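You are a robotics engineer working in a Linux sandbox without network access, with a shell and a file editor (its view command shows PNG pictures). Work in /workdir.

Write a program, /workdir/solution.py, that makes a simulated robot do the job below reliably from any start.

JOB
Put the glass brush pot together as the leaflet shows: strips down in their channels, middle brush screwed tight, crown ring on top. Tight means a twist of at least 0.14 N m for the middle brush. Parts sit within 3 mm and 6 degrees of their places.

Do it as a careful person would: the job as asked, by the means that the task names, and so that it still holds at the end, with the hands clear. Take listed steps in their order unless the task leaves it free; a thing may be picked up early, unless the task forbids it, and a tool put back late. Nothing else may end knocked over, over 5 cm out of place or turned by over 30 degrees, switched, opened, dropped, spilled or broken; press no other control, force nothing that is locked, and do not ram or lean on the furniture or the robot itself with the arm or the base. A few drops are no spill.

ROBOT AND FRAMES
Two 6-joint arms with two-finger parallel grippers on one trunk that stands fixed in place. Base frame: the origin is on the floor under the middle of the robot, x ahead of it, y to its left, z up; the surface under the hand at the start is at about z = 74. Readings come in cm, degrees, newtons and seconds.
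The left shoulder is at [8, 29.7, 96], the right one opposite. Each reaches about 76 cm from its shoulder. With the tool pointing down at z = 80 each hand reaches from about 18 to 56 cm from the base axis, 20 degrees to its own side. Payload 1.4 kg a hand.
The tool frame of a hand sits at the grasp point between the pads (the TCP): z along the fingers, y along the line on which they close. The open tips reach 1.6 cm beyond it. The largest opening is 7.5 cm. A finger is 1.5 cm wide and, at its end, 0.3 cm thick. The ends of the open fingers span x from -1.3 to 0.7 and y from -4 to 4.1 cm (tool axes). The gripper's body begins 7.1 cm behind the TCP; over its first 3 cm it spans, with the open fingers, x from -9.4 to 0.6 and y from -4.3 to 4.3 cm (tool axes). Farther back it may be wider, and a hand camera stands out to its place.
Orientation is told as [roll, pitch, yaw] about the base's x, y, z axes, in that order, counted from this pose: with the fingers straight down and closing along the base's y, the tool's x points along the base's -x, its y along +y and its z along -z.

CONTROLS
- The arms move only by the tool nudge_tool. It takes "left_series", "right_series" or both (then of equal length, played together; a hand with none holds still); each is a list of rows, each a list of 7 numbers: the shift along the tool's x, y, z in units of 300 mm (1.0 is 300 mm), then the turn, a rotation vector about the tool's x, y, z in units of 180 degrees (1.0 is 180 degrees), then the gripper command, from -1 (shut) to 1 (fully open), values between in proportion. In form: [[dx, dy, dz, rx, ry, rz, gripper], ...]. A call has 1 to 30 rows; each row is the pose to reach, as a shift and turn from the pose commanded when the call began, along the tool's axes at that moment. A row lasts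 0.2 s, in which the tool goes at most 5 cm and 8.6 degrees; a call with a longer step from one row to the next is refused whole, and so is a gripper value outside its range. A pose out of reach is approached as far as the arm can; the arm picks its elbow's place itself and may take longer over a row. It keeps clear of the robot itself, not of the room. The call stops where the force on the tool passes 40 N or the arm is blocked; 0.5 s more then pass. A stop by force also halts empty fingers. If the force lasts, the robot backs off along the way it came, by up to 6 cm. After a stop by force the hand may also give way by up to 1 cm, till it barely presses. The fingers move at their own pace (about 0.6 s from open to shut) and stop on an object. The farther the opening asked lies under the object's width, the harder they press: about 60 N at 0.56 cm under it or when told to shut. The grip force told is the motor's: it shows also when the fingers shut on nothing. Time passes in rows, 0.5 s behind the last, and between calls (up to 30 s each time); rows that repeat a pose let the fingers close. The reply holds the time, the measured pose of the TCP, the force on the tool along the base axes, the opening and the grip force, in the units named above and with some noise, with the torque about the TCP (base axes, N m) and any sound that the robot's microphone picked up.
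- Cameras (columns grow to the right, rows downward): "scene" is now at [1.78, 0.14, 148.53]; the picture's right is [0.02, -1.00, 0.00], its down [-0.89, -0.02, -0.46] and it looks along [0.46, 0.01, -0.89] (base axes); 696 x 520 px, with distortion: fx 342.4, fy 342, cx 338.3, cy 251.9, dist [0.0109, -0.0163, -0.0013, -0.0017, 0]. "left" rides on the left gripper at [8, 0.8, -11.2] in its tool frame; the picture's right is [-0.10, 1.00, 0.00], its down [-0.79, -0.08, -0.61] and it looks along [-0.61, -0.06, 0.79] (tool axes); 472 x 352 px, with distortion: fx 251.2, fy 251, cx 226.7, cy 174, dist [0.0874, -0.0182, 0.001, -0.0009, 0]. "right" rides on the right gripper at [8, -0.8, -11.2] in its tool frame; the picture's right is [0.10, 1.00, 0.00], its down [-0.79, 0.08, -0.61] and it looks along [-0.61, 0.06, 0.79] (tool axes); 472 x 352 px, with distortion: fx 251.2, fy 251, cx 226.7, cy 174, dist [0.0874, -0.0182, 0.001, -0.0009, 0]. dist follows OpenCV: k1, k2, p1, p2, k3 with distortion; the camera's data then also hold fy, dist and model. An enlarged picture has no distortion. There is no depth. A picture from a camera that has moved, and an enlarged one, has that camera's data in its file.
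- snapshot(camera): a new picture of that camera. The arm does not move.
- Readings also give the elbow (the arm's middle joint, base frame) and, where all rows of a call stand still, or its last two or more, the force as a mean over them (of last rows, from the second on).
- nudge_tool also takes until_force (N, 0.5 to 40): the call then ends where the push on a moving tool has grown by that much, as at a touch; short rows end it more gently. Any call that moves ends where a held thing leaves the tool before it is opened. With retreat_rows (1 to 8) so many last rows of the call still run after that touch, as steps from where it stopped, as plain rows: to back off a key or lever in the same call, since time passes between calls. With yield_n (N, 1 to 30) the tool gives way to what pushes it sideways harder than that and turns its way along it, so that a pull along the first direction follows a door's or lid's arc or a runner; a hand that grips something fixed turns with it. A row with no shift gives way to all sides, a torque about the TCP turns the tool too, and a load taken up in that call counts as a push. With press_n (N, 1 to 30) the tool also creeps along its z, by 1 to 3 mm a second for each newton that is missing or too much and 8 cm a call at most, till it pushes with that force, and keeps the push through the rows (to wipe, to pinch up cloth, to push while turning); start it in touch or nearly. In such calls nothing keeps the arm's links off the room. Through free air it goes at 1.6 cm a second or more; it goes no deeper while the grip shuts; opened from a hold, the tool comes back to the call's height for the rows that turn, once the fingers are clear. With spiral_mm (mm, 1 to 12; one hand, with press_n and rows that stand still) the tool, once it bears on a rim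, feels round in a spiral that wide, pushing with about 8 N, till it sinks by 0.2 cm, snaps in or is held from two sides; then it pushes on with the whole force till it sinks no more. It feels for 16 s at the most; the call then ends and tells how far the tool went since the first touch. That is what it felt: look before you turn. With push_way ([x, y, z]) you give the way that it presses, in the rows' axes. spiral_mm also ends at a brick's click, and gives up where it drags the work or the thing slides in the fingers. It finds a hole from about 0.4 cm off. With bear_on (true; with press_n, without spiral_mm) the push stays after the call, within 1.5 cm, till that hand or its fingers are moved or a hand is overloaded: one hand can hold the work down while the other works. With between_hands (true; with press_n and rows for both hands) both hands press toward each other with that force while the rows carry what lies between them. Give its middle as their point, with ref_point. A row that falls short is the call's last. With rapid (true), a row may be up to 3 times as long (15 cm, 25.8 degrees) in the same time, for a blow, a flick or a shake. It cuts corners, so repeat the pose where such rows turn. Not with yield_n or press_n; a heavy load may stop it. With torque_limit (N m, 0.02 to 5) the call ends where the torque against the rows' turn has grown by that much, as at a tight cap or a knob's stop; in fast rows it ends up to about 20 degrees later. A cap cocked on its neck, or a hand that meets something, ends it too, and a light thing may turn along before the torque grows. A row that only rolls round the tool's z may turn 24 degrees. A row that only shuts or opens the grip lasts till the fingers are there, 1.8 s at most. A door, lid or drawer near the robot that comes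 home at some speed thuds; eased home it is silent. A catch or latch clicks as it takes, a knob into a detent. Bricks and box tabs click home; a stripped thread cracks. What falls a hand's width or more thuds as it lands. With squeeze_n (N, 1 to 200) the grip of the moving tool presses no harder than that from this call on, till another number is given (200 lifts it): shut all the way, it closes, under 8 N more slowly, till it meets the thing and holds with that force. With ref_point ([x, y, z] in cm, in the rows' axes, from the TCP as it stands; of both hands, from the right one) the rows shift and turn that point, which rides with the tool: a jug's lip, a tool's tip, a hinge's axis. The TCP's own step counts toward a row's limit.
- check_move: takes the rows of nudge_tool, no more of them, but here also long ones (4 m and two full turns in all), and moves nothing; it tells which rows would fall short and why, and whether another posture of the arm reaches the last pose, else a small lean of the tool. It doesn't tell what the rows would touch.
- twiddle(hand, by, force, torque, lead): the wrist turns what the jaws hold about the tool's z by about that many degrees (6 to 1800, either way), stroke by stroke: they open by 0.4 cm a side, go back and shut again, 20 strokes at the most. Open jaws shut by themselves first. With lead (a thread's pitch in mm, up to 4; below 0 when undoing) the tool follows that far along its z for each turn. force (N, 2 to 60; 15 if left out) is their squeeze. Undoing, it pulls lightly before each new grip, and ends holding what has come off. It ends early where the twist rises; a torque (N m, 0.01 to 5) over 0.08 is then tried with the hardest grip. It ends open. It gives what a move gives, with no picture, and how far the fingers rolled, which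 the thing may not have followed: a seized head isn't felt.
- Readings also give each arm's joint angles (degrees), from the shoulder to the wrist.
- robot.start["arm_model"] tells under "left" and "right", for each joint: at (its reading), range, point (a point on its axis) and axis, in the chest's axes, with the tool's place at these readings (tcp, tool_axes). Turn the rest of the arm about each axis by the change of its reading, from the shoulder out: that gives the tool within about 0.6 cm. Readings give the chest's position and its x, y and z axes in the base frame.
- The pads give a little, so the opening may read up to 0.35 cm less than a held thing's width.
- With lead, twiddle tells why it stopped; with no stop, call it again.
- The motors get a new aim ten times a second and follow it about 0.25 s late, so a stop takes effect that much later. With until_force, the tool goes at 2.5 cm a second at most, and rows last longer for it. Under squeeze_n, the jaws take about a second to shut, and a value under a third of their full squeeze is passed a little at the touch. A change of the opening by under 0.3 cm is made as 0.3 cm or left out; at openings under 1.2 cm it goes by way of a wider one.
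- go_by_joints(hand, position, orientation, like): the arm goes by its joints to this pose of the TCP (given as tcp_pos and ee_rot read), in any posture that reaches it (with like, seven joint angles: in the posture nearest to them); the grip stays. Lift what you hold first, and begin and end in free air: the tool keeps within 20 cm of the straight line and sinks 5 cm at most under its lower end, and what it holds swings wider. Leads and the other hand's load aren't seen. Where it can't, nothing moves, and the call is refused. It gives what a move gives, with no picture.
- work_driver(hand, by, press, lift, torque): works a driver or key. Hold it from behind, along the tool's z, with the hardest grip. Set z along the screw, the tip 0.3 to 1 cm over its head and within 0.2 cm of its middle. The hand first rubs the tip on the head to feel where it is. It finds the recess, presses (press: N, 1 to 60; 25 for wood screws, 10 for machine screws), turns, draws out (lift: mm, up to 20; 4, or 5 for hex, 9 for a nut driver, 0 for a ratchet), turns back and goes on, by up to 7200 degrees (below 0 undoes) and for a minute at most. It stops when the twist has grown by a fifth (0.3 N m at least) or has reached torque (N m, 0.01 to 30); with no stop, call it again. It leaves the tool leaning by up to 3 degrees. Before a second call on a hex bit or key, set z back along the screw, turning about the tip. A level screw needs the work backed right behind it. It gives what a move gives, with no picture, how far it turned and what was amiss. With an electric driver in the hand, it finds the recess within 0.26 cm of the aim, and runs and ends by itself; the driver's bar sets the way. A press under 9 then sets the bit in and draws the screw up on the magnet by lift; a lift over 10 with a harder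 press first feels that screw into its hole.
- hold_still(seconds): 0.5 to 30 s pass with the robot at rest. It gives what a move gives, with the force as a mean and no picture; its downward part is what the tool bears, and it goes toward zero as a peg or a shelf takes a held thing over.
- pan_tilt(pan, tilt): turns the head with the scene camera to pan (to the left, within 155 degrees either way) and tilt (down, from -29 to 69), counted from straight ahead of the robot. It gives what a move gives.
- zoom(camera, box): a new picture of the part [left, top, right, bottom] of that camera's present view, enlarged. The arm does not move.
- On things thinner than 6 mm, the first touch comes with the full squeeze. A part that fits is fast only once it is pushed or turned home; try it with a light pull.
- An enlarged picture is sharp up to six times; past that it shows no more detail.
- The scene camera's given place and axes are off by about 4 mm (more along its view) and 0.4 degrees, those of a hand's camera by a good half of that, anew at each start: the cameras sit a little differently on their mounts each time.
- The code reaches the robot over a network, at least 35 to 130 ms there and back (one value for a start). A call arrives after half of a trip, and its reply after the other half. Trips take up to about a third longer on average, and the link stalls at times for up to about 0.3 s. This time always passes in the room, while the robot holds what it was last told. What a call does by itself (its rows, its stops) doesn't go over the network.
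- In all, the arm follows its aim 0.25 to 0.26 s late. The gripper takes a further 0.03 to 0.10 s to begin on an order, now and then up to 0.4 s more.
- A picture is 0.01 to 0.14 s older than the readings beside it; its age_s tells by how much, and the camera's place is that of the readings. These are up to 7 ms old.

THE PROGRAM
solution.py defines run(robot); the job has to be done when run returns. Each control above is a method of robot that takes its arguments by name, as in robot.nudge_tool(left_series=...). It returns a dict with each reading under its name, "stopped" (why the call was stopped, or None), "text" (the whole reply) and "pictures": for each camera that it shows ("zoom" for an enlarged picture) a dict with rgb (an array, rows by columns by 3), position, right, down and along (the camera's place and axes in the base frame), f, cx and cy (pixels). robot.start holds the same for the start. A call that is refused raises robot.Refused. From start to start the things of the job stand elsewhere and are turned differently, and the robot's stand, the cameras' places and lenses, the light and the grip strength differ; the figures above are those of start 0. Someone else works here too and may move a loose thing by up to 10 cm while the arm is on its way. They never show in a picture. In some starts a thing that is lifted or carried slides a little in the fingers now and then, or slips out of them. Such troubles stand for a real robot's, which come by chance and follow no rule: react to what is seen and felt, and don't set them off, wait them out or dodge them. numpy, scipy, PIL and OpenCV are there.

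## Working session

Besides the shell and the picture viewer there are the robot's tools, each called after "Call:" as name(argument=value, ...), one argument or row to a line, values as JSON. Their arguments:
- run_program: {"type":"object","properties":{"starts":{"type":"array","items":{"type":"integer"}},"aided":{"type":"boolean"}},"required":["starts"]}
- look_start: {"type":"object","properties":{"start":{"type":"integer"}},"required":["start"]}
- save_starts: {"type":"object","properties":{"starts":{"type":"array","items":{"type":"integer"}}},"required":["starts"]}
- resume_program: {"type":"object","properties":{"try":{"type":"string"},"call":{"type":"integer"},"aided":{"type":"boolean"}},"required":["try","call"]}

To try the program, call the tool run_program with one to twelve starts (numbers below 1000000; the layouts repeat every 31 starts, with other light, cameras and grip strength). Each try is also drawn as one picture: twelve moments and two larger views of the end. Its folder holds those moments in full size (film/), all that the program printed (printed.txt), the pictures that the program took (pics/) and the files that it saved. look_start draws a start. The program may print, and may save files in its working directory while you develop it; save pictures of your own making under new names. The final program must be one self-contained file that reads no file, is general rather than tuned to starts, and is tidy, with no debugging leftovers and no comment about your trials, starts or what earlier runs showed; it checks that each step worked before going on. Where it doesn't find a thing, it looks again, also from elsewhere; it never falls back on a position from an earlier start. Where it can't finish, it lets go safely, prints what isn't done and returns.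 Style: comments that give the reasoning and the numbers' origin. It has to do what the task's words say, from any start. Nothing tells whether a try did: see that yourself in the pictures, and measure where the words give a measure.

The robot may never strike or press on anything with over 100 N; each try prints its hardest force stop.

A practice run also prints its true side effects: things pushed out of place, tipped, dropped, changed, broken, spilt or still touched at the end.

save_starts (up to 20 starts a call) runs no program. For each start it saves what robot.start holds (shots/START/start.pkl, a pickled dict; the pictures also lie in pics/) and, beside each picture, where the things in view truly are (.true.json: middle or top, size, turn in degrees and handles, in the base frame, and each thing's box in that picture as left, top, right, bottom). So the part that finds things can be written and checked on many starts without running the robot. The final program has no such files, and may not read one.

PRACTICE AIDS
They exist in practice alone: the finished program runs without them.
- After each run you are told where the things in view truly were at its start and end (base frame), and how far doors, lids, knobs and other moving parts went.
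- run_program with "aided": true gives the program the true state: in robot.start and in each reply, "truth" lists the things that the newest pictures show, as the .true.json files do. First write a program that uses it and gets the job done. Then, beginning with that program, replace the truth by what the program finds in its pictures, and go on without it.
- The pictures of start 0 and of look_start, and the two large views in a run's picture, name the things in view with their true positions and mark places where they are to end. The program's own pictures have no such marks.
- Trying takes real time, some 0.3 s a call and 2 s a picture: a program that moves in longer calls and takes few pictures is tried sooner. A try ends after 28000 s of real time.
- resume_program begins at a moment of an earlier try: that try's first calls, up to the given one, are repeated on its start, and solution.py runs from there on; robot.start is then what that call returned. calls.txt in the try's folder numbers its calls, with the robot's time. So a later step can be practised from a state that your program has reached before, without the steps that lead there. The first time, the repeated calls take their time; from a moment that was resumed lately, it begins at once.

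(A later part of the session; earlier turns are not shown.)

Call:
run_program(
  starts=[0],
  aided=true,
)

```text
start 0: the program ran to its end; ended at 6 s after 13 calls; force stops 0; side effects: none; picture: runs/005_start0/film.png
truly, at the start (base frame, cm): brush pot middle [41.4, 1.9, 82.1], turned 83.0 degrees; brush strip middle [34.2, 29.6, 75.5], turned -11.0 degrees; brush strip middle [51.4, 45.3, 75.1], turned -67.0 degrees; brush strip middle [24.8, 14.1, 75.7], turned -112.0 degrees; brush strip middle [29.8, 33.4, 75.9], turned -172.0 degrees; brush strip middle [60.5, 27.2, 75.6], turned 179.0 degrees; brush strip middle [37.0, 45.0, 75.1], turned 109.0 degrees; crown ring middle [49.0, -35.4, 75.9], turned -70.0 degrees; middle brush middle [25.4, -21.5, 76.5], turned -11.0 degrees; strip tray middle [42.6, 26.8, 76.2], turned -84.0 degrees
truly, at the end (base frame, cm): brush pot middle [41.4, 1.9, 82.1], turned 83.0 degrees; brush strip middle [34.2, 29.6, 75.5], turned -11.0 degrees; brush strip middle [51.4, 45.3, 75.1], turned -67.0 degrees; brush strip middle [24.8, 14.1, 75.7], turned -112.0 degrees; brush strip middle [29.8, 33.4, 75.9], turned -172.0 degrees; brush strip middle [60.5, 27.2, 75.6], turned 179.0 degrees; brush strip middle [37.0, 45.0, 75.1], turned 109.0 degrees; crown ring middle [49.0, -35.4, 75.9], turned -70.0 degrees; middle brush middle [25.4, -21.5, 76.5], turned -11.0 degrees; ring tray middle [47.9, -36.7, 76.7], turned -92.0 degrees; strip tray middle [42.6, 26.8, 76.2], turned -84.0 degrees
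 0.0], [0.0, 1.0, 0.0], [0.0, 0.0, 1.0]]
head pan, tilt: [0.0, 55.1] dict_keys([])
taken dict_keys(['stopped', 'text', 'taken', 'truth', 'pictures'])
{'position': array([  2.67,  -0.  , 149.45]), 'right': array([ 4.e-04, -1.e+00,  0.e+00]), 'down': array([-8.198e-01, -3.000e-04, -5.726e-01]), 'along': array([ 5.726e-01,  2.000e-04, -8.198e-01]), 'f': 983.7, 'cx': 170.1, 'cy': 522.1, 'age_s': 0.02} (517, 696, 3)
{'position': array([  2.67,  -0.  , 149.45]), 'right': array([ 4.e-04, -1.e+00,  0.e+00]), 'down': array([-8.198e-01, -3.000e-04, -5.726e-01]), 'along': array([ 5.726e-01,  2.000e-04, -8.198e-01]), 'f': 2166.2, 'cx': 305.0, 'cy': 1022.2, 'age_s': 0.023} (517, 696, 3)
{'position': array([  2.67,  -0.  , 149.45]), 'right': array([ 4.e-04, -1.e+00,  0.e+00]), 'down': array([-8.198e-01, -3.000e-04, -5.726e-01]), 'along': array([ 5.726e-01,  2.000e-04, -8.198e-01]), 'f': 2163.9, 'cx': -263.3, 'cy': 1021.6, 'age_s': 0.027} (517, 696, 3)
{'position': array([  2.67,  -0.  , 149.45]), 'right': array([ 4.e-04, -1.e+00,  0.e+00]), 'down': array([-8.198e-01, -3.000e-04, -5.726e-01]), 'along': array([ 5.726e-01,  2.000e-04, -8.198e-01]), 'f': 2159.3, 'cx': 305.4, 'cy': 579.4, 'age_s': 0.04} (517, 696, 3)
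{'position': array([  2.67,  -0.  , 149.45]), 'right': array([ 4.e-04, -1.e+00,  0.e+00]), 'down': array([-8.198e-01, -3.000e-04, -5.726e-01]), 'along': array([ 5.726e-01,  2.000e-04, -8.198e-01]), 'f': 2157.0, 'cx': -261.6, 'cy': 578.8, 'age_s': 0.043} (517, 696, 3)
{'position': array([  2.67,  -0.  , 149.45]), 'right': array([ 4.e-04, -1.e+00,  0.e+00]), 'down': array([-8.198e-01, -3.000e-04, -5.726e-01]), 'along': array([ 5.726e-01,  2.000e-04, -8.198e-01]), 'f': 2031.5, 'cx': 349.2, 'cy': 130.1, 'age_s': 0.013} (517, 696, 3)
{'position': array([  2.67,  -0.  , 149.45]), 'right': array([ 4.e-04, -1.e+00,  0.e+00]), 'down': array([-8.198e-01, -3.000e-04, -5.726e-01]), 'along': array([ 5.726e-01,  2.000e-04, -8.198e-01]), 'f': 982.7, 'cx': 671.7, 'cy': 149.0, 'age_s': 0.04} (517, 696, 3)
{'position': array([  2.67,  -0.  , 149.45]), 'right': array([ 4.e-04, -1.e+00,  0.e+00]), 'down': array([-8.198e-01, -3.000e-04, -5.726e-01]), 'along': array([ 5.726e-01,  2.000e-04, -8.198e-01]), 'f': 978.5, 'cx': -101.9, 'cy': 148.3, 'age_s': 0.043} (517, 696, 3)
2.86 times; it has an f, cx and cy of its own
left hand would fall short: row 1 (row 1: joint 4 at its end (1 is at the shoulder); short by 56.0 cm and 0.0 degrees; no clear posture reaches the last pose from here)
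```

```bash
cd /workdir; ls runs/005_start0 runs/005_start0/*/; cat runs/005_start0/printed.txt | head -70; cat runs/005_start0/calls.txt | cut -c1-200
```

```text
runs/005_start0:
calls.txt
film
film.png
pics
printed.txt
solution.py

runs/005_start0/film/:
00_0s.png
01_0s.png
02_6s.png
03_6s.png
04_6s.png
05_6s.png
06_6s.png
07_6s.png
08_6s.png
09_6s.png
10_6s.png
11_6s.png

runs/005_start0/pics/:
000_left.json
000_left.png
000_right.json
000_right.png
000_scene.json
000_scene.png
005_scene.json
005_scene.png
006_zoom.json
006_zoom.png
007_zoom.json
007_zoom.png
008_zoom.json
008_zoom.png
009_zoom.json
009_zoom.png
010_zoom.json
010_zoom.png
011_zoom.json
011_zoom.png
012_zoom.json
012_zoom.png
013_zoom.json
013_zoom.png
t: 2.6
left_tcp_pos: [30.4, 25.06, 99.1]
left_ee_rot: [-0.3, 0.1, 0.0]
left_contact_force: [-0.2, -0.2, -0.4]
left_wrist_torque: [0.0, 0.01, -0.01]
left_finger_gap: 7.51
left_gripper_force: 0.1
left_joint angles: [9.5, 4.4, 0.0, 97.5, 78.1, 89.7, 9.6]
left_elbow: [10.0, 29.29, 122.3]
right_tcp_pos: [21.58, -33.87, 102.47]
right_ee_rot: [-0.2, 0.0, -30.8]
right_contact_force: [-1.2, 0.3, -1.8]
right_wrist_torque: [-0.03, -0.04, -0.02]
right_finger_gap: 7.51
right_gripper_force: 0.0
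right_joint angles: [-17.4, -14.1, 0.0, 106.7, 87.5, 90.2, 13.4]
right_elbow: [1.8, -28.69, 121.59]
right hand out of reach, approached as far as the arm can: row 10 (row 10: joint 4 at its end (1 is at the shoulder); short by 2.9 cm and 3.0 degrees)
right joints allow a turn about the tool's z of: [20.0, -50.0]
chest position: [0.0, -0.0, 96.0]
chest axes: [[1.0, 0.0, 0.0], [0.0, 1.0, 0.0], [0.0, 0.0, 1.0]]
head pan, tilt: [1.2, 62.8] dict_keys([])
t: 4.6
left_tcp_pos: [20.59, 46.24, 103.32]
left_ee_rot: [0.4, -0.1, 39.2]
left_contact_force: [-1.5, -4.3, -3.9]
left_wrist_torque: [-0.02, -0.03, 0.03]
left_finger_gap: 7.51
left_gripper_force: 0.0
left_joint angles: [-46.3, -1.3, 0.0, 93.7, 87.5, 90.4, -7.1]
left_elbow: [7.0, 31.0, 122.4]
left hand out of reach, approached as far as the arm can: row 7 (row 7: joint 4 at its end (1 is at the shoulder); short by 2.8 cm and 5.0 degrees)
right_tcp_pos: [21.57, -33.87, 102.48]
right_ee_rot: [-0.2, 0.0, -30.8]
right_contact_force: [-0.4, 0.2, -1.2]
right_wrist_torque: [-0.03, 0.02, -0.05]
right_finger_gap: 7.51
right_gripper_force: 0.0
right_joint angles: [-17.4, -14.1, 0.0, 106.7, 87.5, 90.2, 13.4]
right_elbow: [1.8, -28.69, 121.59]
left joints allow a turn about the tool's z of: [60.0, -80.0]
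chest position: [0.0, -0.0, 96.0]
chest axes: [[1.0, 0.0001, 0.0], [-0.0001, 1.0, 0.0], [0.0, 0.0, 1.0]]
head pan, tilt: [1.2, 62.8] dict_keys([])
t: 5.7
left_tcp_pos: [20.64, 46.21, 103.33]
left_ee_rot: [0.4, -0.1, 39.1]
left_contact_force: [-1.3, -1.2, -0.6]
left_wrist_torque: [0.03, 0.0, 0.01]
left_finger_gap: 7.51
left_gripper_force: 0.1
left_joint angles: [-46.2, -1.3, 0.0, 93.7, 87.5, 90.4, -7.1]
left_elbow: [7.0, 31.0, 122.4]
right_tcp_pos: [21.58, -33.86, 102.48]
right_ee_rot: [-0.2, 0.0, -30.8]
right_contact_force: [-0.1, 0.1, -0.9]
right_wrist_torque: [-0.04, -0.02, -0.04]
right_finger_gap: 7.51
right_gripper_force: 0.0
right_joint angles: [-17.4, -14.1, 0.0, 106.7, 87.5, 90.2, 13.4]
right_elbow: [1.8, -28.69, 121.59]
chest position: [0.0, -0.0, 96.0]
chest axes: [[1.0, 0.0, 0.0], [0.0, 1.0, 0.0], [0.0, 0.0, 1.0]]
head pan, tilt: [0.0, 55.1] dict_keys([])
taken dict_keys(['stopped', 'text', 'taken', 'truth', 'pictures'])
{'position': array([  2.67,  -0.  , 149.45]), 'right': array([ 4.e-04, -1.e+00,  0.e+00]), 'down': array([-8.198e-01, -3.000e-04, -5.726e-01]), 'along': array([ 5.726e-01,  2.000e-04, -8.198e-01]), 'f': 983.7, 'cx': 170.1, 'cy': 522.1, 'age_s': 0.02} (517, 696, 3)
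{'position': array([  2.67,  -0.  , 149.45]), 'right': array([ 4.e-04, -1.e+00,  0.e+00]), 'down': array([-8.198e-01, -3.000e-04, -5.726e-01]), 'along': array([ 5.726e-01,  2.000e-04, -8.198e-01]), 'f': 2166.2, 'cx': 305.0, 'cy': 1022.2, 'age_s': 0.023} (517, 696, 3)
{'position': array([  2.67,  -0.  , 149.45]), 'right': array([ 4.e-04, -1.e+00,  0.e+00]), 'down': array([-8.198e-01, -3.000e-04, -5.726e-01]), 'along': array([ 5.726e-01,  2.000e-04, -8.198e-01]), 'f': 2163.9, 'cx': -263.3, 'cy': 1021.6, 'age_s': 0.027} (517, 696, 3)
{'position': array([  2.67,  -0.  , 149.45]), 'right': array([ 4.e-04, -1.e+00,  0.e+00]), 'down': array([-8.198e-01, -3.000e-04, -5.726e-01]), 'along': array([ 5.726e-01,  2.000e-04, -8.198e-01]), 'f': 2159.3, 'cx': 305.4, 'cy': 579.4, 'age_s': 0.04} (517, 696, 3)
{'position': array([  2.67,  -0.  , 149.45]), 'right': array([ 4.e-04, -1.e+00,  0.e+00]), 'down': array([-8.198e-01, -3.000e-04, -5.726e-01]), 'along': array([ 5.726e-01,  2.000e-04, -8.198e-01]), 'f': 2157.0, 'cx': -261.6, 'cy': 578.8, 'age_s': 0.043} (517, 696, 3)
1 2.6 s nudge_tool
2 4.6 s nudge_tool
3 5.7 s pan_tilt
4 5.8 s snapshot
5 5.9 s zoom
6 6.0 s zoom
7 6.0 s zoom
8 6.1 s zoom
9 6.2 s zoom
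10 6.2 s zoom
11 6.3 s zoom
12 6.4 s zoom
13 6.4 s check_move
```

View /workdir/runs/005_start0/film.png

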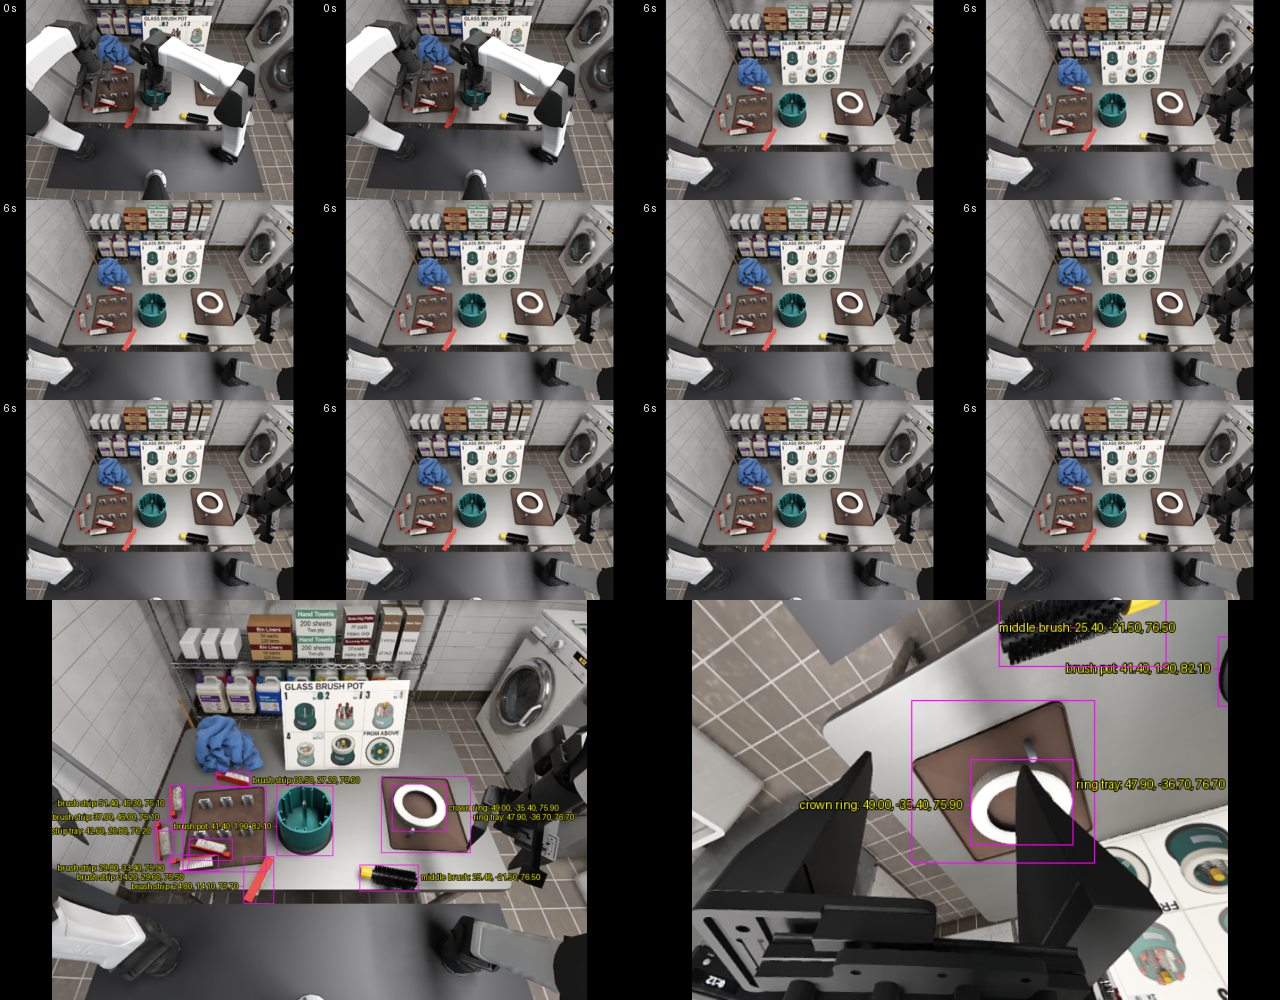

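View /workdir/runs/005_start0/pics/006_zoom.png

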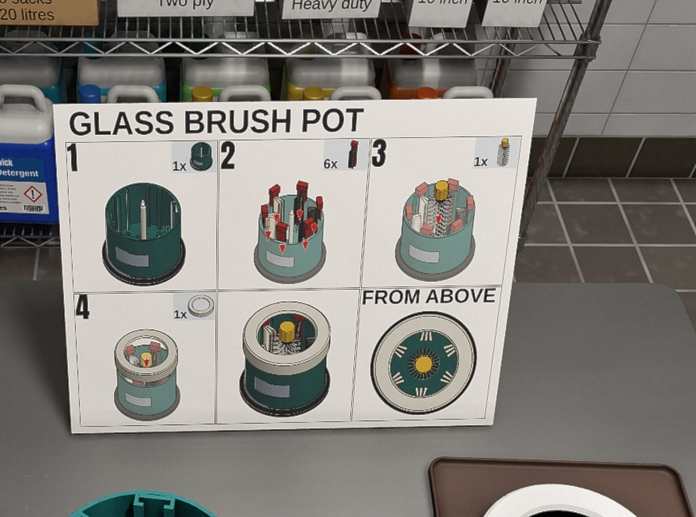

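```bash
cd /workdir; cat > mont.py <<'E'
import sys
from PIL import Image
def mont(out,files,cols=2,scale=1):
    ims=[Image.open(f).convert('RGB') for f in files]
    ims=[i.resize((int(i.width*scale),int(i.height*scale)),Image.LANCZOS) for i in ims]
    w=max(i.width for i in ims);h=max(i.height for i in ims)
    W=Image.new('RGB',(w*cols,h*((len(ims)+cols-1)//cols)))
    for k,i in enumerate(ims): W.paste(i,((k%cols)*w,(k//cols)*h))
    W.save(out)
if __name__=='__main__':
    mont('view/'+sys.argv[1]+'.png',sys.argv[4:],int(sys.argv[2]),float(sys.argv[3]))
E
P=runs/005_start0/pics; python3 mont.py a 2 1 $P/007_zoom.png $P/008_zoom.png $P/009_zoom.png $P/010_zoom.png;  python3 mont.py b 2 1 $P/011_zoom.png $P/012_zoom.png $P/013_zoom.png $P/005_scene.png
```

```text
(no output)
```

View /workdir/view/a.png

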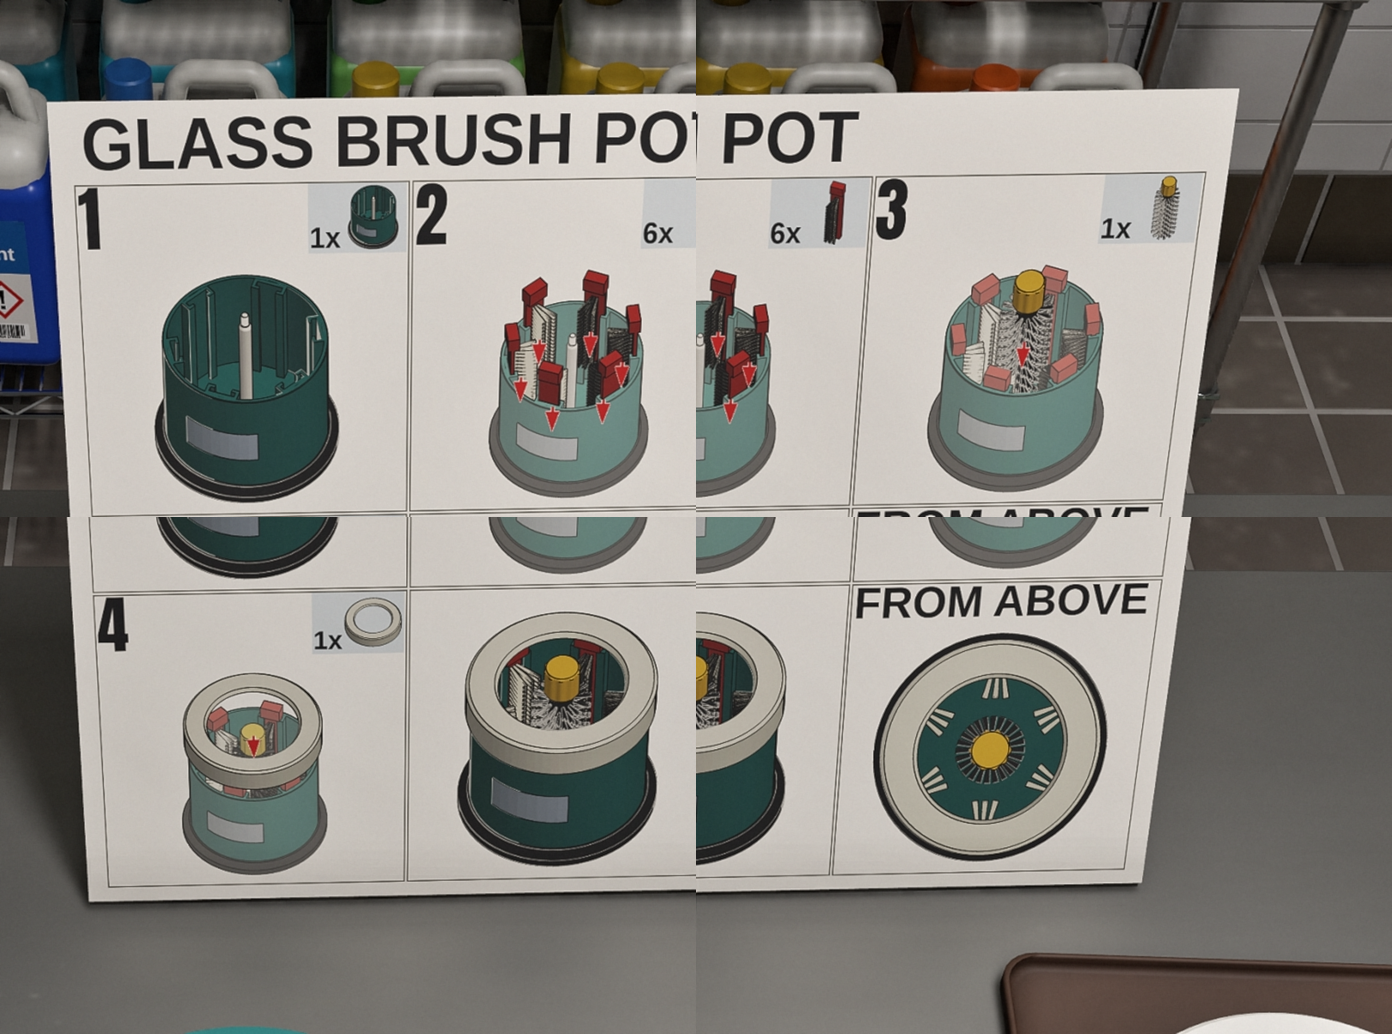

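View /workdir/view/b.png

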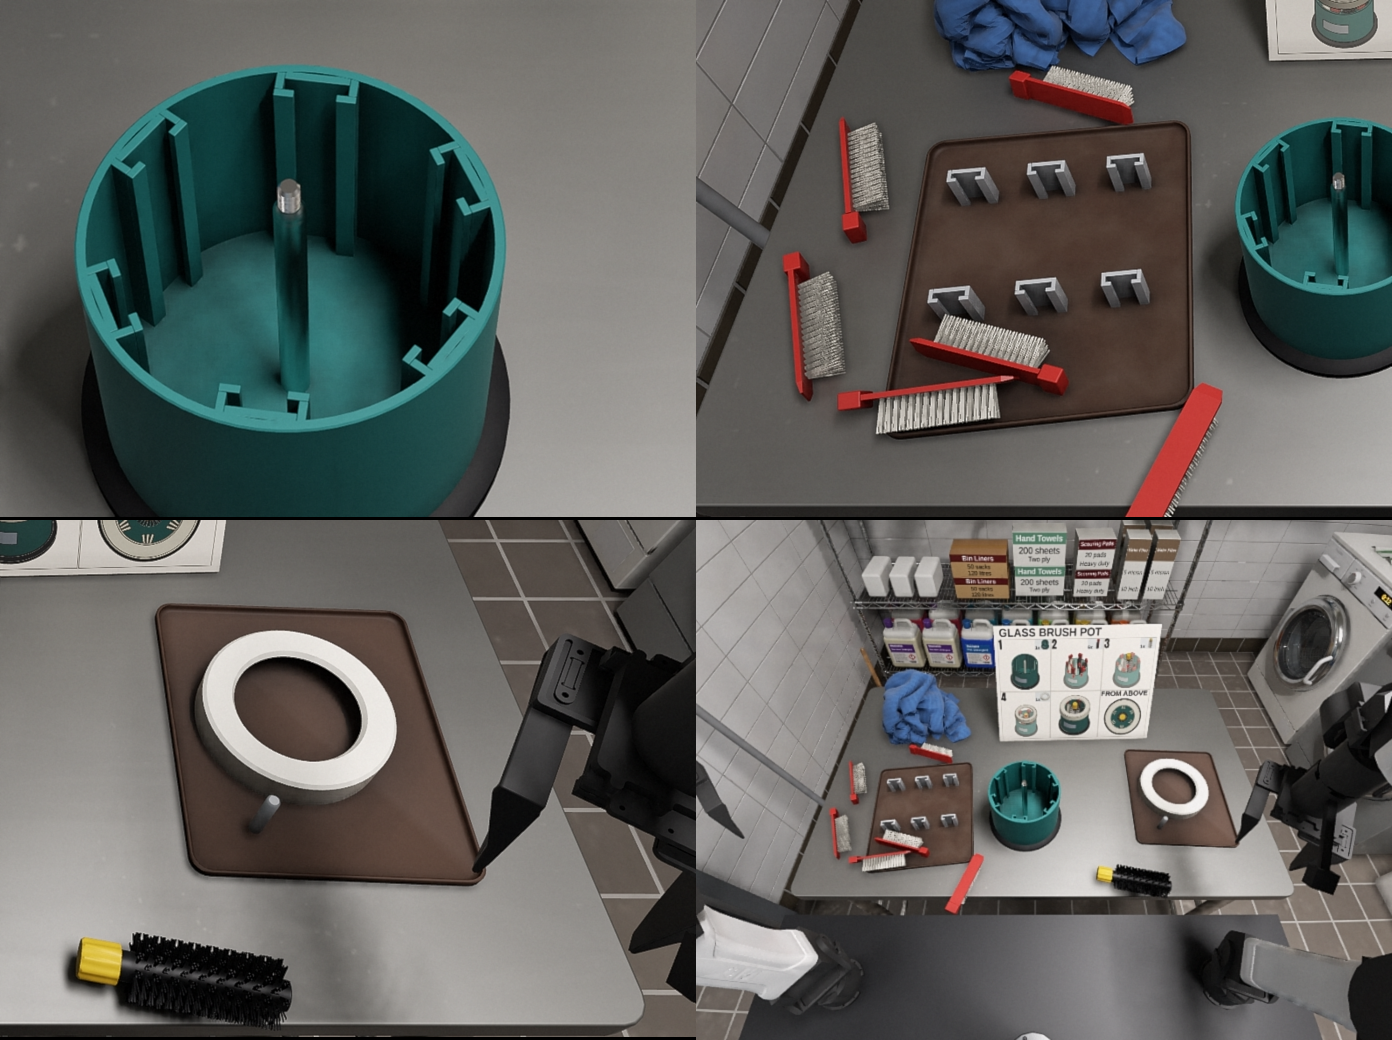

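```bash
cd /workdir; cat > k0.py <<'E'
import pickle,numpy as np
from scipy.spatial.transform import Rotation as Rot
np.set_printoptions(precision=3,suppress=True,linewidth=150)
def zero(m,q0):
    P=np.array(m['point']);A=np.array(m['axis']);t=np.array(m['tcp']);T=np.array(m['tool_axes'])
    P=P.copy();A=A.copy()
    for i in range(7):
        if i==2: continue
        R=Rot.from_rotvec(A[i]/np.linalg.norm(A[i])*np.radians(q0[i]-m['at'][i])).as_matrix()
        for j in range(i+1,7):
            P[j]=P[i]+R@(P[j]-P[i]);A[j]=R@A[j]
        t=P[i]+R@(t-P[i]);T=T@R.T
    return P,A,t,T
for s in [0,1,5,12]:
    st=pickle.load(open(f'shots/{s}/start.pkl','rb'))
    for h in ['left','right']:
        P,A,t,T=zero(st['arm_model'][h],[0,0,0,90,90,90,0])
        print(s,h,P.ravel(),t); 
        if s==0: print(A,T)
    print(st['chest position'],{c:(p['f'],p['cx'],p['cy'],p['dist']) for c,p in st['pictures'].items()})
    for h in ['left','right']:
        R=Rot.from_euler('xyz',st[h+'_ee_rot'],degrees=True).as_matrix()@np.diag([-1.,1,-1]);p=st['pictures'][h]
        print(R.T@(p['position']-st[h+'_tcp_pos']),R.T@p['right'],R.T@p['along'])
E
python3 k0.py
```

```text
0 left [ 6.    30.    -4.09   7.997 30.001 -0.     7.997 30.001 -0.     8.002 30.001 26.4   32.499 30.003 32.4   36.445 30.006 25.006 32.5   30.001 21.469] [28.103 30.005  8.368]
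[[ 0.  0. -1.]
 [-0.  1.  0.]
 [ 0.  0.  0.]
 [-0.  1. -0.]
 [-0.  1. -0.]
 [ 1.  0.  0.]
 [-0. -0.  1.]] [[-1. -0. -0.]
 [-0.  1.  0.]
 [ 0.  0. -1.]]
0 right [  6.    -30.     -4.09    8.001 -29.994   0.      8.001 -29.994   0.      7.997 -29.998  26.4    32.503 -29.999  32.401  36.446 -30.002  24.995
  32.502 -30.001  21.471] [ 28.098 -30.007   8.364]
[[ 0.  0.  1.]
 [ 0.  1.  0.]
 [ 0.  0.  0.]
 [ 0.  1. -0.]
 [ 0.  1. -0.]
 [-1.  0.  0.]
 [-0. -0. -1.]] [[-1. -0.  0.]
 [ 0.  1. -0.]
 [-0. -0. -1.]]
[0.0, -0.0, 96.0] {'scene': (342.4, 338.3, 251.9, array([ 0.011, -0.016, -0.001, -0.002,  0.   ])), 'right': (251.2, 226.7, 174.0, array([ 0.087, -0.018,  0.001, -0.001,  0.   ])), 'left': (251.2, 226.7, 174.0, array([ 0.087, -0.018,  0.001, -0.001,  0.   ]))}
[  7.94    0.871 -11.201] [-0.098  0.995  0.002] [-0.608 -0.061  0.791]
[  8.001  -0.814 -11.203] [0.097 0.995 0.001] [-0.609  0.059  0.791]
1 left [ 6.    30.    -4.09   7.999 30.003  0.     7.999 30.003  0.     8.003 29.998 26.404 32.505 29.999 32.393 36.451 30.006 24.994 32.504 30.005 21.462] [28.105 30.006  8.371]
1 right [  6.    -30.     -4.09    7.996 -30.      0.      7.996 -30.      0.      7.997 -30.002  26.396  32.493 -29.992  32.408  36.45  -29.996  25.003
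  32.493 -29.998  21.478] [ 28.097 -29.994   8.37 ]
[-0.0, -0.01, 96.0] {'scene': (315.1, 338.3, 251.9, array([ 0.011, -0.016, -0.001, -0.002,  0.   ])), 'right': (251.2, 226.7, 174.0, array([ 0.087, -0.018,  0.001, -0.001,  0.   ])), 'left': (251.2, 226.7, 174.0, array([ 0.087, -0.018,  0.001, -0.001,  0.   ]))}
[  7.889   0.665 -11.227] [-0.097  0.995 -0.001] [-0.61  -0.059  0.79 ]
[  7.908  -0.714 -11.172] [ 0.097  0.995 -0.   ] [-0.609  0.06   0.791]
5 left [ 6.    30.    -4.09   7.998 29.994  0.     7.998 29.994  0.     7.994 29.995 26.398 32.494 29.996 32.398 36.45  30.001 25.001 32.5   30.    21.468] [28.1   30.003  8.371]
5 right [  6.    -30.     -4.09    8.002 -29.994   0.      8.002 -29.994   0.      8.004 -29.995  26.4    32.505 -29.992  32.395  36.447 -29.999  24.997
  32.502 -29.993  21.465] [ 28.105 -29.996   8.364]
[0.02, 0.01, 96.0] {'scene': (337.6, 338.3, 251.9, array([ 0.011, -0.016, -0.001, -0.002,  0.   ])), 'right': (251.2, 226.7, 174.0, array([ 0.087, -0.018,  0.001, -0.001,  0.   ])), 'left': (251.2, 226.7, 174.0, array([ 0.087, -0.018,  0.001, -0.001,  0.   ]))}
[  7.979   0.82  -11.184] [-0.098  0.995  0.   ] [-0.609 -0.06   0.791]
[  7.969  -0.841 -11.201] [ 0.097  0.995 -0.001] [-0.609  0.06   0.791]
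12 left [ 6.    30.    -4.09   8.002 29.998 -0.     8.002 29.998 -0.     8.002 29.997 26.399 32.502 29.993 32.396 36.448 30.    24.999 32.501 30.004 21.466] [28.098 30.     8.363]
12 right [  6.    -30.     -4.09    8.    -29.994   0.      8.    -29.994   0.      8.002 -29.999  26.402  32.502 -29.996  32.401  36.45  -30.003  24.997
  32.499 -29.998  21.47 ] [ 28.106 -29.999   8.371]
[0.02, 0.01, 95.99] {'scene': (310.9, 338.3, 251.9, array([ 0.011, -0.016, -0.001, -0.002,  0.   ])), 'right': (251.2, 226.7, 174.0, array([ 0.087, -0.018,  0.001, -0.001,  0.   ])), 'left': (251.2, 226.7, 174.0, array([ 0.087, -0.018,  0.001, -0.001,  0.   ]))}
[  8.002   0.843 -11.195] [-0.097  0.995  0.   ] [-0.61 -0.06  0.79]
[  7.952  -0.863 -11.17 ] [0.098 0.995 0.   ] [-0.609  0.06   0.791]
```

```bash
cd /workdir; mkdir -p dev; cat > dev/base0.py <<'E'
import numpy as np, pickle, cv2
from scipy.spatial.transform import Rotation as Rot
np.set_printoptions(precision=2,suppress=True,linewidth=160)
R0=np.diag([-1.,1,-1])
BASE={'left':np.array([6.,30,96]),'right':np.array([6.,-30,96])}
def unit(v): v=np.asarray(v,float); return v/np.linalg.norm(v)
def rot(ax,deg): return Rot.from_rotvec(unit(ax)*np.radians(deg)).as_matrix()
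def ori(*e): return Rot.from_euler('xyz',e,degrees=True).as_matrix()@R0
def pose(r,h): return np.array(r[h+'_tcp_pos'],float), ori(*r[h+'_ee_rot'])
LO=np.array([-140,-88,-88,-178,-88,-118.]);HI=np.array([140,118,85,-2,88,118.])
def fk(h,a):
    R1=rot([0,0,1],a[0]);Y=lambda d:rot([0,1,0],d)
    W=BASE[h]+R1@(np.array([2,0,0])+Y(a[1])@[0,0,26.4]+Y(a[1]+a[2])@[24.5,0,6]+Y(a[1]+a[2]+a[3])@[0,0,-7.4])
    R=R1@Y(a[1]+a[2]+a[3])@rot([1,0,0],a[4])@rot([0,0,1],a[5])@R0
    return W+R@[4.4,0,16.63],R
def ik(h,p,R):
    W=p-R@[4.4,0,16.63]-BASE[h]
    a1=np.degrees(np.arctan2(W[1],W[0]))
    M=rot([0,0,1],-a1)@R@R0
    pit,a5,a6=Rot.from_matrix(M).as_euler('YXZ',degrees=True)
    r=np.hypot(W[0],W[1])-2+7.4*np.sin(np.radians(pit)); z=W[2]+7.4*np.cos(np.radians(pit))
    L1,L2=26.4,np.hypot(24.5,6); d=np.hypot(r,z)
    c=(d*d-L1*L1-L2*L2)/(2*L1*L2)
    if abs(c)>1: return None
    bend=np.degrees(np.arccos(c))
    a2=np.degrees(np.arctan2(r,z)-np.arctan2(L2*np.sin(np.radians(bend)),L1+L2*c))
    a3=bend-np.degrees(np.arctan2(24.5,6))
    return np.array([a1,a2,a3,pit-a2-a3,a5,a6])
def joints(r,h):
    q=r[h+'_joint angles'];s=1 if h=='right' else -1
    return np.array([s*q[0],q[1],q[3]-90,q[4]-90,-s*(q[5]-90),-s*q[6]])
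def ok(a): return a is not None and (a>LO+2).all() and (a<HI-2).all()
class X:
    def __init__(s,robot):
        s.robot=robot;s.r=robot.start;s.cmd={h:pose(s.r,h) for h in BASE};s.g={h:1 for h in BASE};s.log=[]
    def path(s,h,poses,g=None,**kw):
        if g is not None: s.g[h]=g
        for i in range(0,len(poses),30):
            p0,Ra=s.cmd[h];ch=poses[i:i+30]
            rows=[[*(Ra.T@(p-p0)/30),*(Rot.from_matrix(Ra.T@R).as_rotvec()/np.pi),s.g[h]] for p,R in ch]
            s.r=s.robot.nudge_tool(**{h+'_series':rows},**kw);s.cmd[h]=ch[-1]
            extra=[l for l in s.r['text'].split('\n') if ':' in l and l.split(':')[0] not in s.r and 'allow a turn' not in l or ':' not in l]
            if s.r['stopped'] or extra: print('STOP',s.r['stopped'],extra)
        return s.r
    def line(s,h,p,R=None,g=None,step=3.,**kw):
        p0,Ra=s.cmd[h];p=np.array(p,float);R=Ra if R is None else R
        w=Rot.from_matrix(Ra.T@R).as_rotvec()
        n=int(max(np.linalg.norm(p-p0)/step,np.degrees(np.linalg.norm(w))/8))+1
        return s.path(h,[(p0+(p-p0)*k/n,Ra@Rot.from_rotvec(w*k/n).as_matrix()) for k in range(1,n+1)],g,**kw)
    def jmove(s,h,p,R=None,g=None):
        a0=ik(h,*s.cmd[h]);a1=p if R is None else ik(h,np.array(p,float),R)
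        assert ok(a1),a1
        n=2
        while True:
            P=[fk(h,a0+(a1-a0)*k/n) for k in range(n+1)]
            if all(np.linalg.norm(a[0]-b[0])<4 and np.degrees(Rot.from_matrix(a[1].T@b[1]).magnitude())<8 for a,b in zip(P,P[1:])): break
            n+=1
        return s.path(h,P[1:],g)
    def err(s,h):
        p,R=pose(s.r,h);return p-s.cmd[h][0],Rot.from_matrix(R@s.cmd[h][1].T).as_rotvec(degrees=True)
    def campose(s,c):
        if c=='scene': return s.scene
        p,R=pose(s.r,c);sg=1 if c=='left' else -1
        right=unit([-0.0975*sg,0.995,0]);al=unit([-0.609,-0.06*sg,0.791]);
        return dict(position=p+R@[8,0.8*sg,-11.2],right=R@right,along=R@al,down=R@np.cross(al,right),f=251.2,cx=226.7,cy=174.)
    def snap(s,c):
        r=s.robot.snapshot(camera=c);p=r['pictures'][c]
        if c=='scene': s.scene=p
        s.keep(c,p,r);return p
    def keep(s,c,p,r):
        s.log.append(dict(cam=c,pic=p,truth=r.get('truth'),r={k:v for k,v in s.r.items() if k not in('pictures','truth')}))
    def zoom(s,c,P,half):
        cam=s.campose(c);d=np.array(P)-cam['position'];z=d@cam['along']
        u=cam['cx']+cam['f']*(d@cam['right'])/z;v=cam['cy']+cam['f']*(d@cam['down'])/z;w=cam['f']*half/z
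        W,H=(696,520) if c=='scene' else (472,352)
        w=min(max(w,H/12),H/2);wx=w*W/H
        u=np.clip(u,wx,W-wx);v=np.clip(v,w,H-w)
        r=s.robot.zoom(camera=c,box=[int(u-wx),int(v-w),int(u+wx),int(v+w)]);s.keep(c,r['pictures']['zoom'],r);return r['pictures']['zoom']
    def save(s): pickle.dump(s.log,open('log.pkl','wb'))
def lookpose(h,target,dist,az,el,roll=0):
    """tool pose with the hand camera's upper picture half on target; az: viewing direction, el: down angle"""
    sg=1 if h=='left' else -1
    al=unit([-0.609,-0.06*sg,0.791]);right=unit([-0.0975*sg,0.995,0]);C=np.array([right,np.cross(al,right),al]).T@rot([1,0,0],16)
    d=np.array([np.cos(np.radians(az))*np.cos(np.radians(el)),np.sin(np.radians(az))*np.cos(np.radians(el)),-np.sin(np.radians(el))])
    rt=np.array([-np.sin(np.radians(az)),np.cos(np.radians(az)),0]);Wc=np.array([rt,np.cross(d,rt),d]).T@rot([0,0,1],roll)
    R=Wc@C.T
    return np.array(target)-d*dist-R@[8,0.8*sg,-11.2],R
E
cat > dev/e1.py <<'E'
def run(robot):
    x=X(robot)
    x.jmove('right',np.array([-45,0,0,-30,0,0.]));print(x.err('right'))
    x.jmove('left',np.array([45,0,0,-30,0,0.]));print(x.err('left'))
    robot.pan_tilt(pan=0,tilt=58); x.snap('scene')
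    for t in robot.start['truth']:
        if t['name'] in('brush strip','middle brush','crown ring'): x.zoom('scene',t['centre'],8)
    x.zoom('scene',[41.4,1.9,82],12)
    # gripper seen from the head
    for e in [(0,-90,0),(0,-60,0)]:
        p=np.array([45,5,108.]);R=ori(*e)
        for roll in (0,90,-90):
            R2=R@rot([0,0,1],roll)
            print(ik('left',p,R2))
            if ok(ik('left',p,R2)):
                x.jmove('left',p,R2);print(x.err('left'));x.zoom('scene',p-R2[:,2]*6,11)
    x.snap('left')
    for az,el,dist in [(-40,88,26),(-40,65,24),(-40,40,24),(-40,15,26)]:
        p,R=lookpose('left',[41.4,1.9,86],dist,az,el);a=ik('left',p,R);print(p,a)
        if ok(a):
            x.jmove('left',p,R);print(x.err('left'));x.snap('left');x.zoom('left',[41.4,1.9,86],8.5);x.zoom('left',[41.4+6.5,1.9-.8,86],2);x.zoom('left',[41.4,1.9,88],2)
    x.jmove('left',[40,5,103],ori(0,-45,-35))
    for ax in range(3):
        for d in [.1]*5+[-.1]*8+[.3]*3:
            x.line('left',x.cmd['left'][0]+np.eye(3)[ax]*d);print(ax,d,*x.err('left'),x.r['left_contact_force'])
    x.save()
E
cat dev/base0.py dev/e1.py > solution.py; python3 - <<'E'
exec(open('dev/base0.py').read())
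st=pickle.load(open('shots/0/start.pkl','rb'))
for h in BASE: print(joints(st,h),ik(h,*pose(st,h)),fk(h,joints(st,h))[0])
for az,el,dist in [(-40,88,26),(-40,65,24),(-40,40,24),(-40,15,26)]:
    p,R=lookpose('left',[41.4,1.9,86],dist,az,el);a=ik('left',p,R);print(p,R[:,2],a)
print(fk('left',np.array([45,0,0,-30,0,0.])))
E
```

```text
[ -9.5   4.4   7.5 -11.9  -0.3   9.6] [ -9.59   4.44   7.5  -11.89  -0.31   9.59] [30.42 25.08 99.12]
[ 49.7  28.9 -24.2  -4.7   0.7 -49.5] [ 49.69  28.93 -24.19  -4.65   0.72 -49.49] [27.1   0.37 99.1 ]
[43.6   0.04 98.73] [-0.26  0.22 -0.94] None
[40.26  2.84 97.03] [ 0.04 -0.04 -1.  ] [-38.    55.05 -65.01   6.69  -0.11   3.61]
[36.79  5.74 95.37] [ 0.36 -0.3  -0.88] [-37.33  10.25  11.18 -49.68  -1.26   3.25]
[32.71  9.17 92.48] [ 0.61 -0.52 -0.6 ] [-35.94 -16.37  55.91 -92.74  -3.24   3.17]
(array([ 30.54,  54.54, 105.39]), array([[-0.61, -0.71,  0.35],
       [-0.61,  0.71,  0.35],
       [-0.5 ,  0.  , -0.87]]))
```

```bash
cd /workdir; sed -i 's/np.array(\[-45,0,0,-30,0,0.\])/np.array([-40,-15,10,-20,0,0.])/; s/np.array(\[45,0,0,-30,0,0.\])/np.array([46,-15,10,-20,0,0.])/; s/\[(-40,88,26),(-40,65,24),/[(-40,72,22),(-40,58,24),/' dev/e1.py; cat dev/base0.py dev/e1.py > solution.py
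```

```text
(no output)
```

Call:
run_program(
  starts=[0],
  aided=true,
)

```text
start 0: the program ran to its end; ended at 77 s after 90 calls; force stops 0; side effects: none; picture: runs/006_start0/film.png
truly, at the start (base frame, cm): brush pot middle [41.4, 1.9, 82.1], turned 83.0 degrees; brush strip middle [34.2, 29.6, 75.5], turned -11.0 degrees; brush strip middle [51.4, 45.3, 75.1], turned -67.0 degrees; brush strip middle [24.8, 14.1, 75.7], turned -112.0 degrees; brush strip middle [29.8, 33.4, 75.9], turned -172.0 degrees; brush strip middle [60.5, 27.2, 75.6], turned 179.0 degrees; brush strip middle [37.0, 45.0, 75.1], turned 109.0 degrees; crown ring middle [49.0, -35.4, 75.9], turned -70.0 degrees; middle brush middle [25.4, -21.5, 76.5], turned -11.0 degrees; strip tray middle [42.6, 26.8, 76.2], turned -84.0 degrees
truly, at the end (base frame, cm): brush pot middle [41.4, 1.9, 82.1], turned 83.0 degrees; brush strip middle [34.2, 29.6, 75.5], turned -11.0 degrees; brush strip middle [51.4, 45.3, 75.1], turned -67.0 degrees; brush strip middle [24.8, 14.1, 75.7], turned -112.0 degrees; brush strip middle [29.8, 33.4, 75.9], turned -172.0 degrees; brush strip middle [60.5, 27.2, 75.6], turned 179.0 degrees; brush strip middle [37.0, 45.0, 75.1], turned 109.0 degrees; crown ring middle [49.0, -35.4, 75.9], turned -70.0 degrees; middle brush middle [25.4, -21.5, 76.5], turned -11.0 degrees; strip tray middle [42.6, 26.8, 76.2], turned -84.0 degrees; ring tray middle [47.9, -36.7, 76.7], turned -92.0 degrees; brush pot leaflet middle [75.7, -11.3, 87.3], turned -88.0 degrees
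.1 [ 0.02  0.06 -0.11] [0.06 0.2  0.03] [1.4, -0.2, 0.0]
0 -0.1 [-0.    0.01 -0.12] [ 0.11  0.16 -0.  ] [-1.2, 1.6, -1.2]
0 -0.1 [ 0.05  0.09 -0.18] [ 0.11  0.16 -0.  ] [2.9, -1.4, 1.4]
0 -0.1 [ 0.03 -0.03 -0.05] [ 0.06  0.08 -0.1 ] [1.6, -0.6, 1.2]
0 -0.1 [ 0.    0.06 -0.07] [ 0.06  0.08 -0.1 ] [0.2, 0.4, -1.9]
0 0.3 [-0.14  0.14 -0.06] [-0.  0. -0.] [-1.6, 1.5, -0.9]
0 0.3 [-0.11  0.14 -0.1 ] [0.12 0.04 0.17] [-5.1, 3.1, -4.2]
0 0.3 [-0.12  0.08  0.  ] [ 0.   -0.12  0.17] [-1.7, 1.6, -1.3]
1 0.1 [-0.07  0.07  0.02] [ 0.   -0.12  0.17] [-1.0, 0.1, -0.2]
1 0.1 [-0.07 -0.03  0.02] [ 0.   -0.12  0.17] [-1.0, -1.2, -0.6]
1 0.1 [ 0.   -0.04  0.03] [ 0.   -0.12  0.17] [-0.5, -0.5, -1.0]
1 0.1 [ 0.03 -0.08  0.01] [ 0.   -0.12  0.27] [1.1, -0.6, 0.9]
1 0.1 [ 0.1  -0.07  0.  ] [-0.06 -0.08  0.2 ] [0.2, -1.4, 0.1]
1 -0.1 [ 0.07 -0.02 -0.01] [ 0.   -0.12  0.17] [1.3, -1.5, -0.1]
1 -0.1 [0.05 0.05 0.04] [ 0.   -0.12  0.17] [1.3, -0.6, 0.3]
1 -0.1 [-0.01  0.09  0.02] [-0.06 -0.08 -0.  ] [0.3, -0.2, 0.3]
1 -0.1 [-0.02  0.16  0.01] [-0.06 -0.08 -0.  ] [-0.6, 2.1, -0.1]
1 -0.1 [-0.09  0.14  0.02] [-0.06 -0.08 -0.1 ] [2.6, -0.4, 1.5]
1 -0.1 [-0.14  0.13  0.01] [-0.06 -0.08 -0.1 ] [-0.8, 2.2, -1.3]
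1 -0.1 [-0.09  0.16  0.01] [-0.06 -0.08 -0.1 ] [-0.8, 0.9, -0.3]
1 -0.1 [-0.15  0.17  0.02] [-0.11 -0.16 -0.1 ] [-0.1, 0.9, 0.3]
1 0.3 [-0.05 -0.    0.  ] [-0.06 -0.08  0.1 ] [0.8, -1.4, 1.2]
1 0.3 [-0.04 -0.03 -0.23] [0.17 0.12 0.17] [1.6, -1.8, 1.9]
1 0.3 [ 0.02 -0.06 -0.18] [0.06 0.08 0.1 ] [1.9, -1.9, 1.2]
2 0.1 [ 0.03 -0.01 -0.13] [-0.   0.   0.1] [-0.9, -1.4, -2.5]
2 0.1 [-0.01 -0.04 -0.24] [-0.   0.   0.1] [-0.8, -0.4, -0.6]
2 0.1 [-0.09 -0.07 -0.33] [0.17 0.12 0.07] [0.1, 0.2, 2.0]
2 0.1 [-0.06 -0.05 -0.24] [ 0.06 -0.04  0.07] [-0.1, 0.2, -3.6]
2 0.1 [-0.03 -0.03 -0.25] [-0.   0.   0.1] [-0.2, 0.0, -0.8]
2 -0.1 [-0.03 -0.03 -0.14] [-0.   0.   0.1] [-0.6, 0.2, -1.3]
2 -0.1 [ 0.   -0.02 -0.05] [-0.   0.   0.1] [0.0, -1.1, 1.0]
2 -0.1 [ 0.   -0.04  0.  ] [-0.06 -0.08  0.1 ] [0.1, -1.0, 1.4]
2 -0.1 [ 0.03 -0.02  0.06] [-0.06 -0.08  0.1 ] [3.2, -2.6, 2.8]
2 -0.1 [-0.03 -0.06 -0.03] [-0.  0. -0.] [0.1, -0.7, 1.1]
2 -0.1 [-0.04 -0.07 -0.01] [-0.  0. -0.] [1.4, -1.4, 0.8]
2 -0.1 [-0.04 -0.   -0.1 ] [0.06 0.08 0.1 ] [0.3, -0.7, 1.7]
2 -0.1 [ 0.01 -0.02 -0.  ] [-0.   0.   0.1] [0.6, -1.0, 0.9]
2 0.3 [-0.04 -0.01 -0.28] [0.06 0.08 0.1 ] [-1.7, -0.6, -2.4]
2 0.3 [-0.07 -0.02 -0.29] [ 0.06  0.08 -0.  ] [-1.0, 0.4, -1.2]
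2 0.3 [-0.02 -0.   -0.23] [ 0.06 -0.04  0.07] [-1.3, 0.8, -1.2]
```

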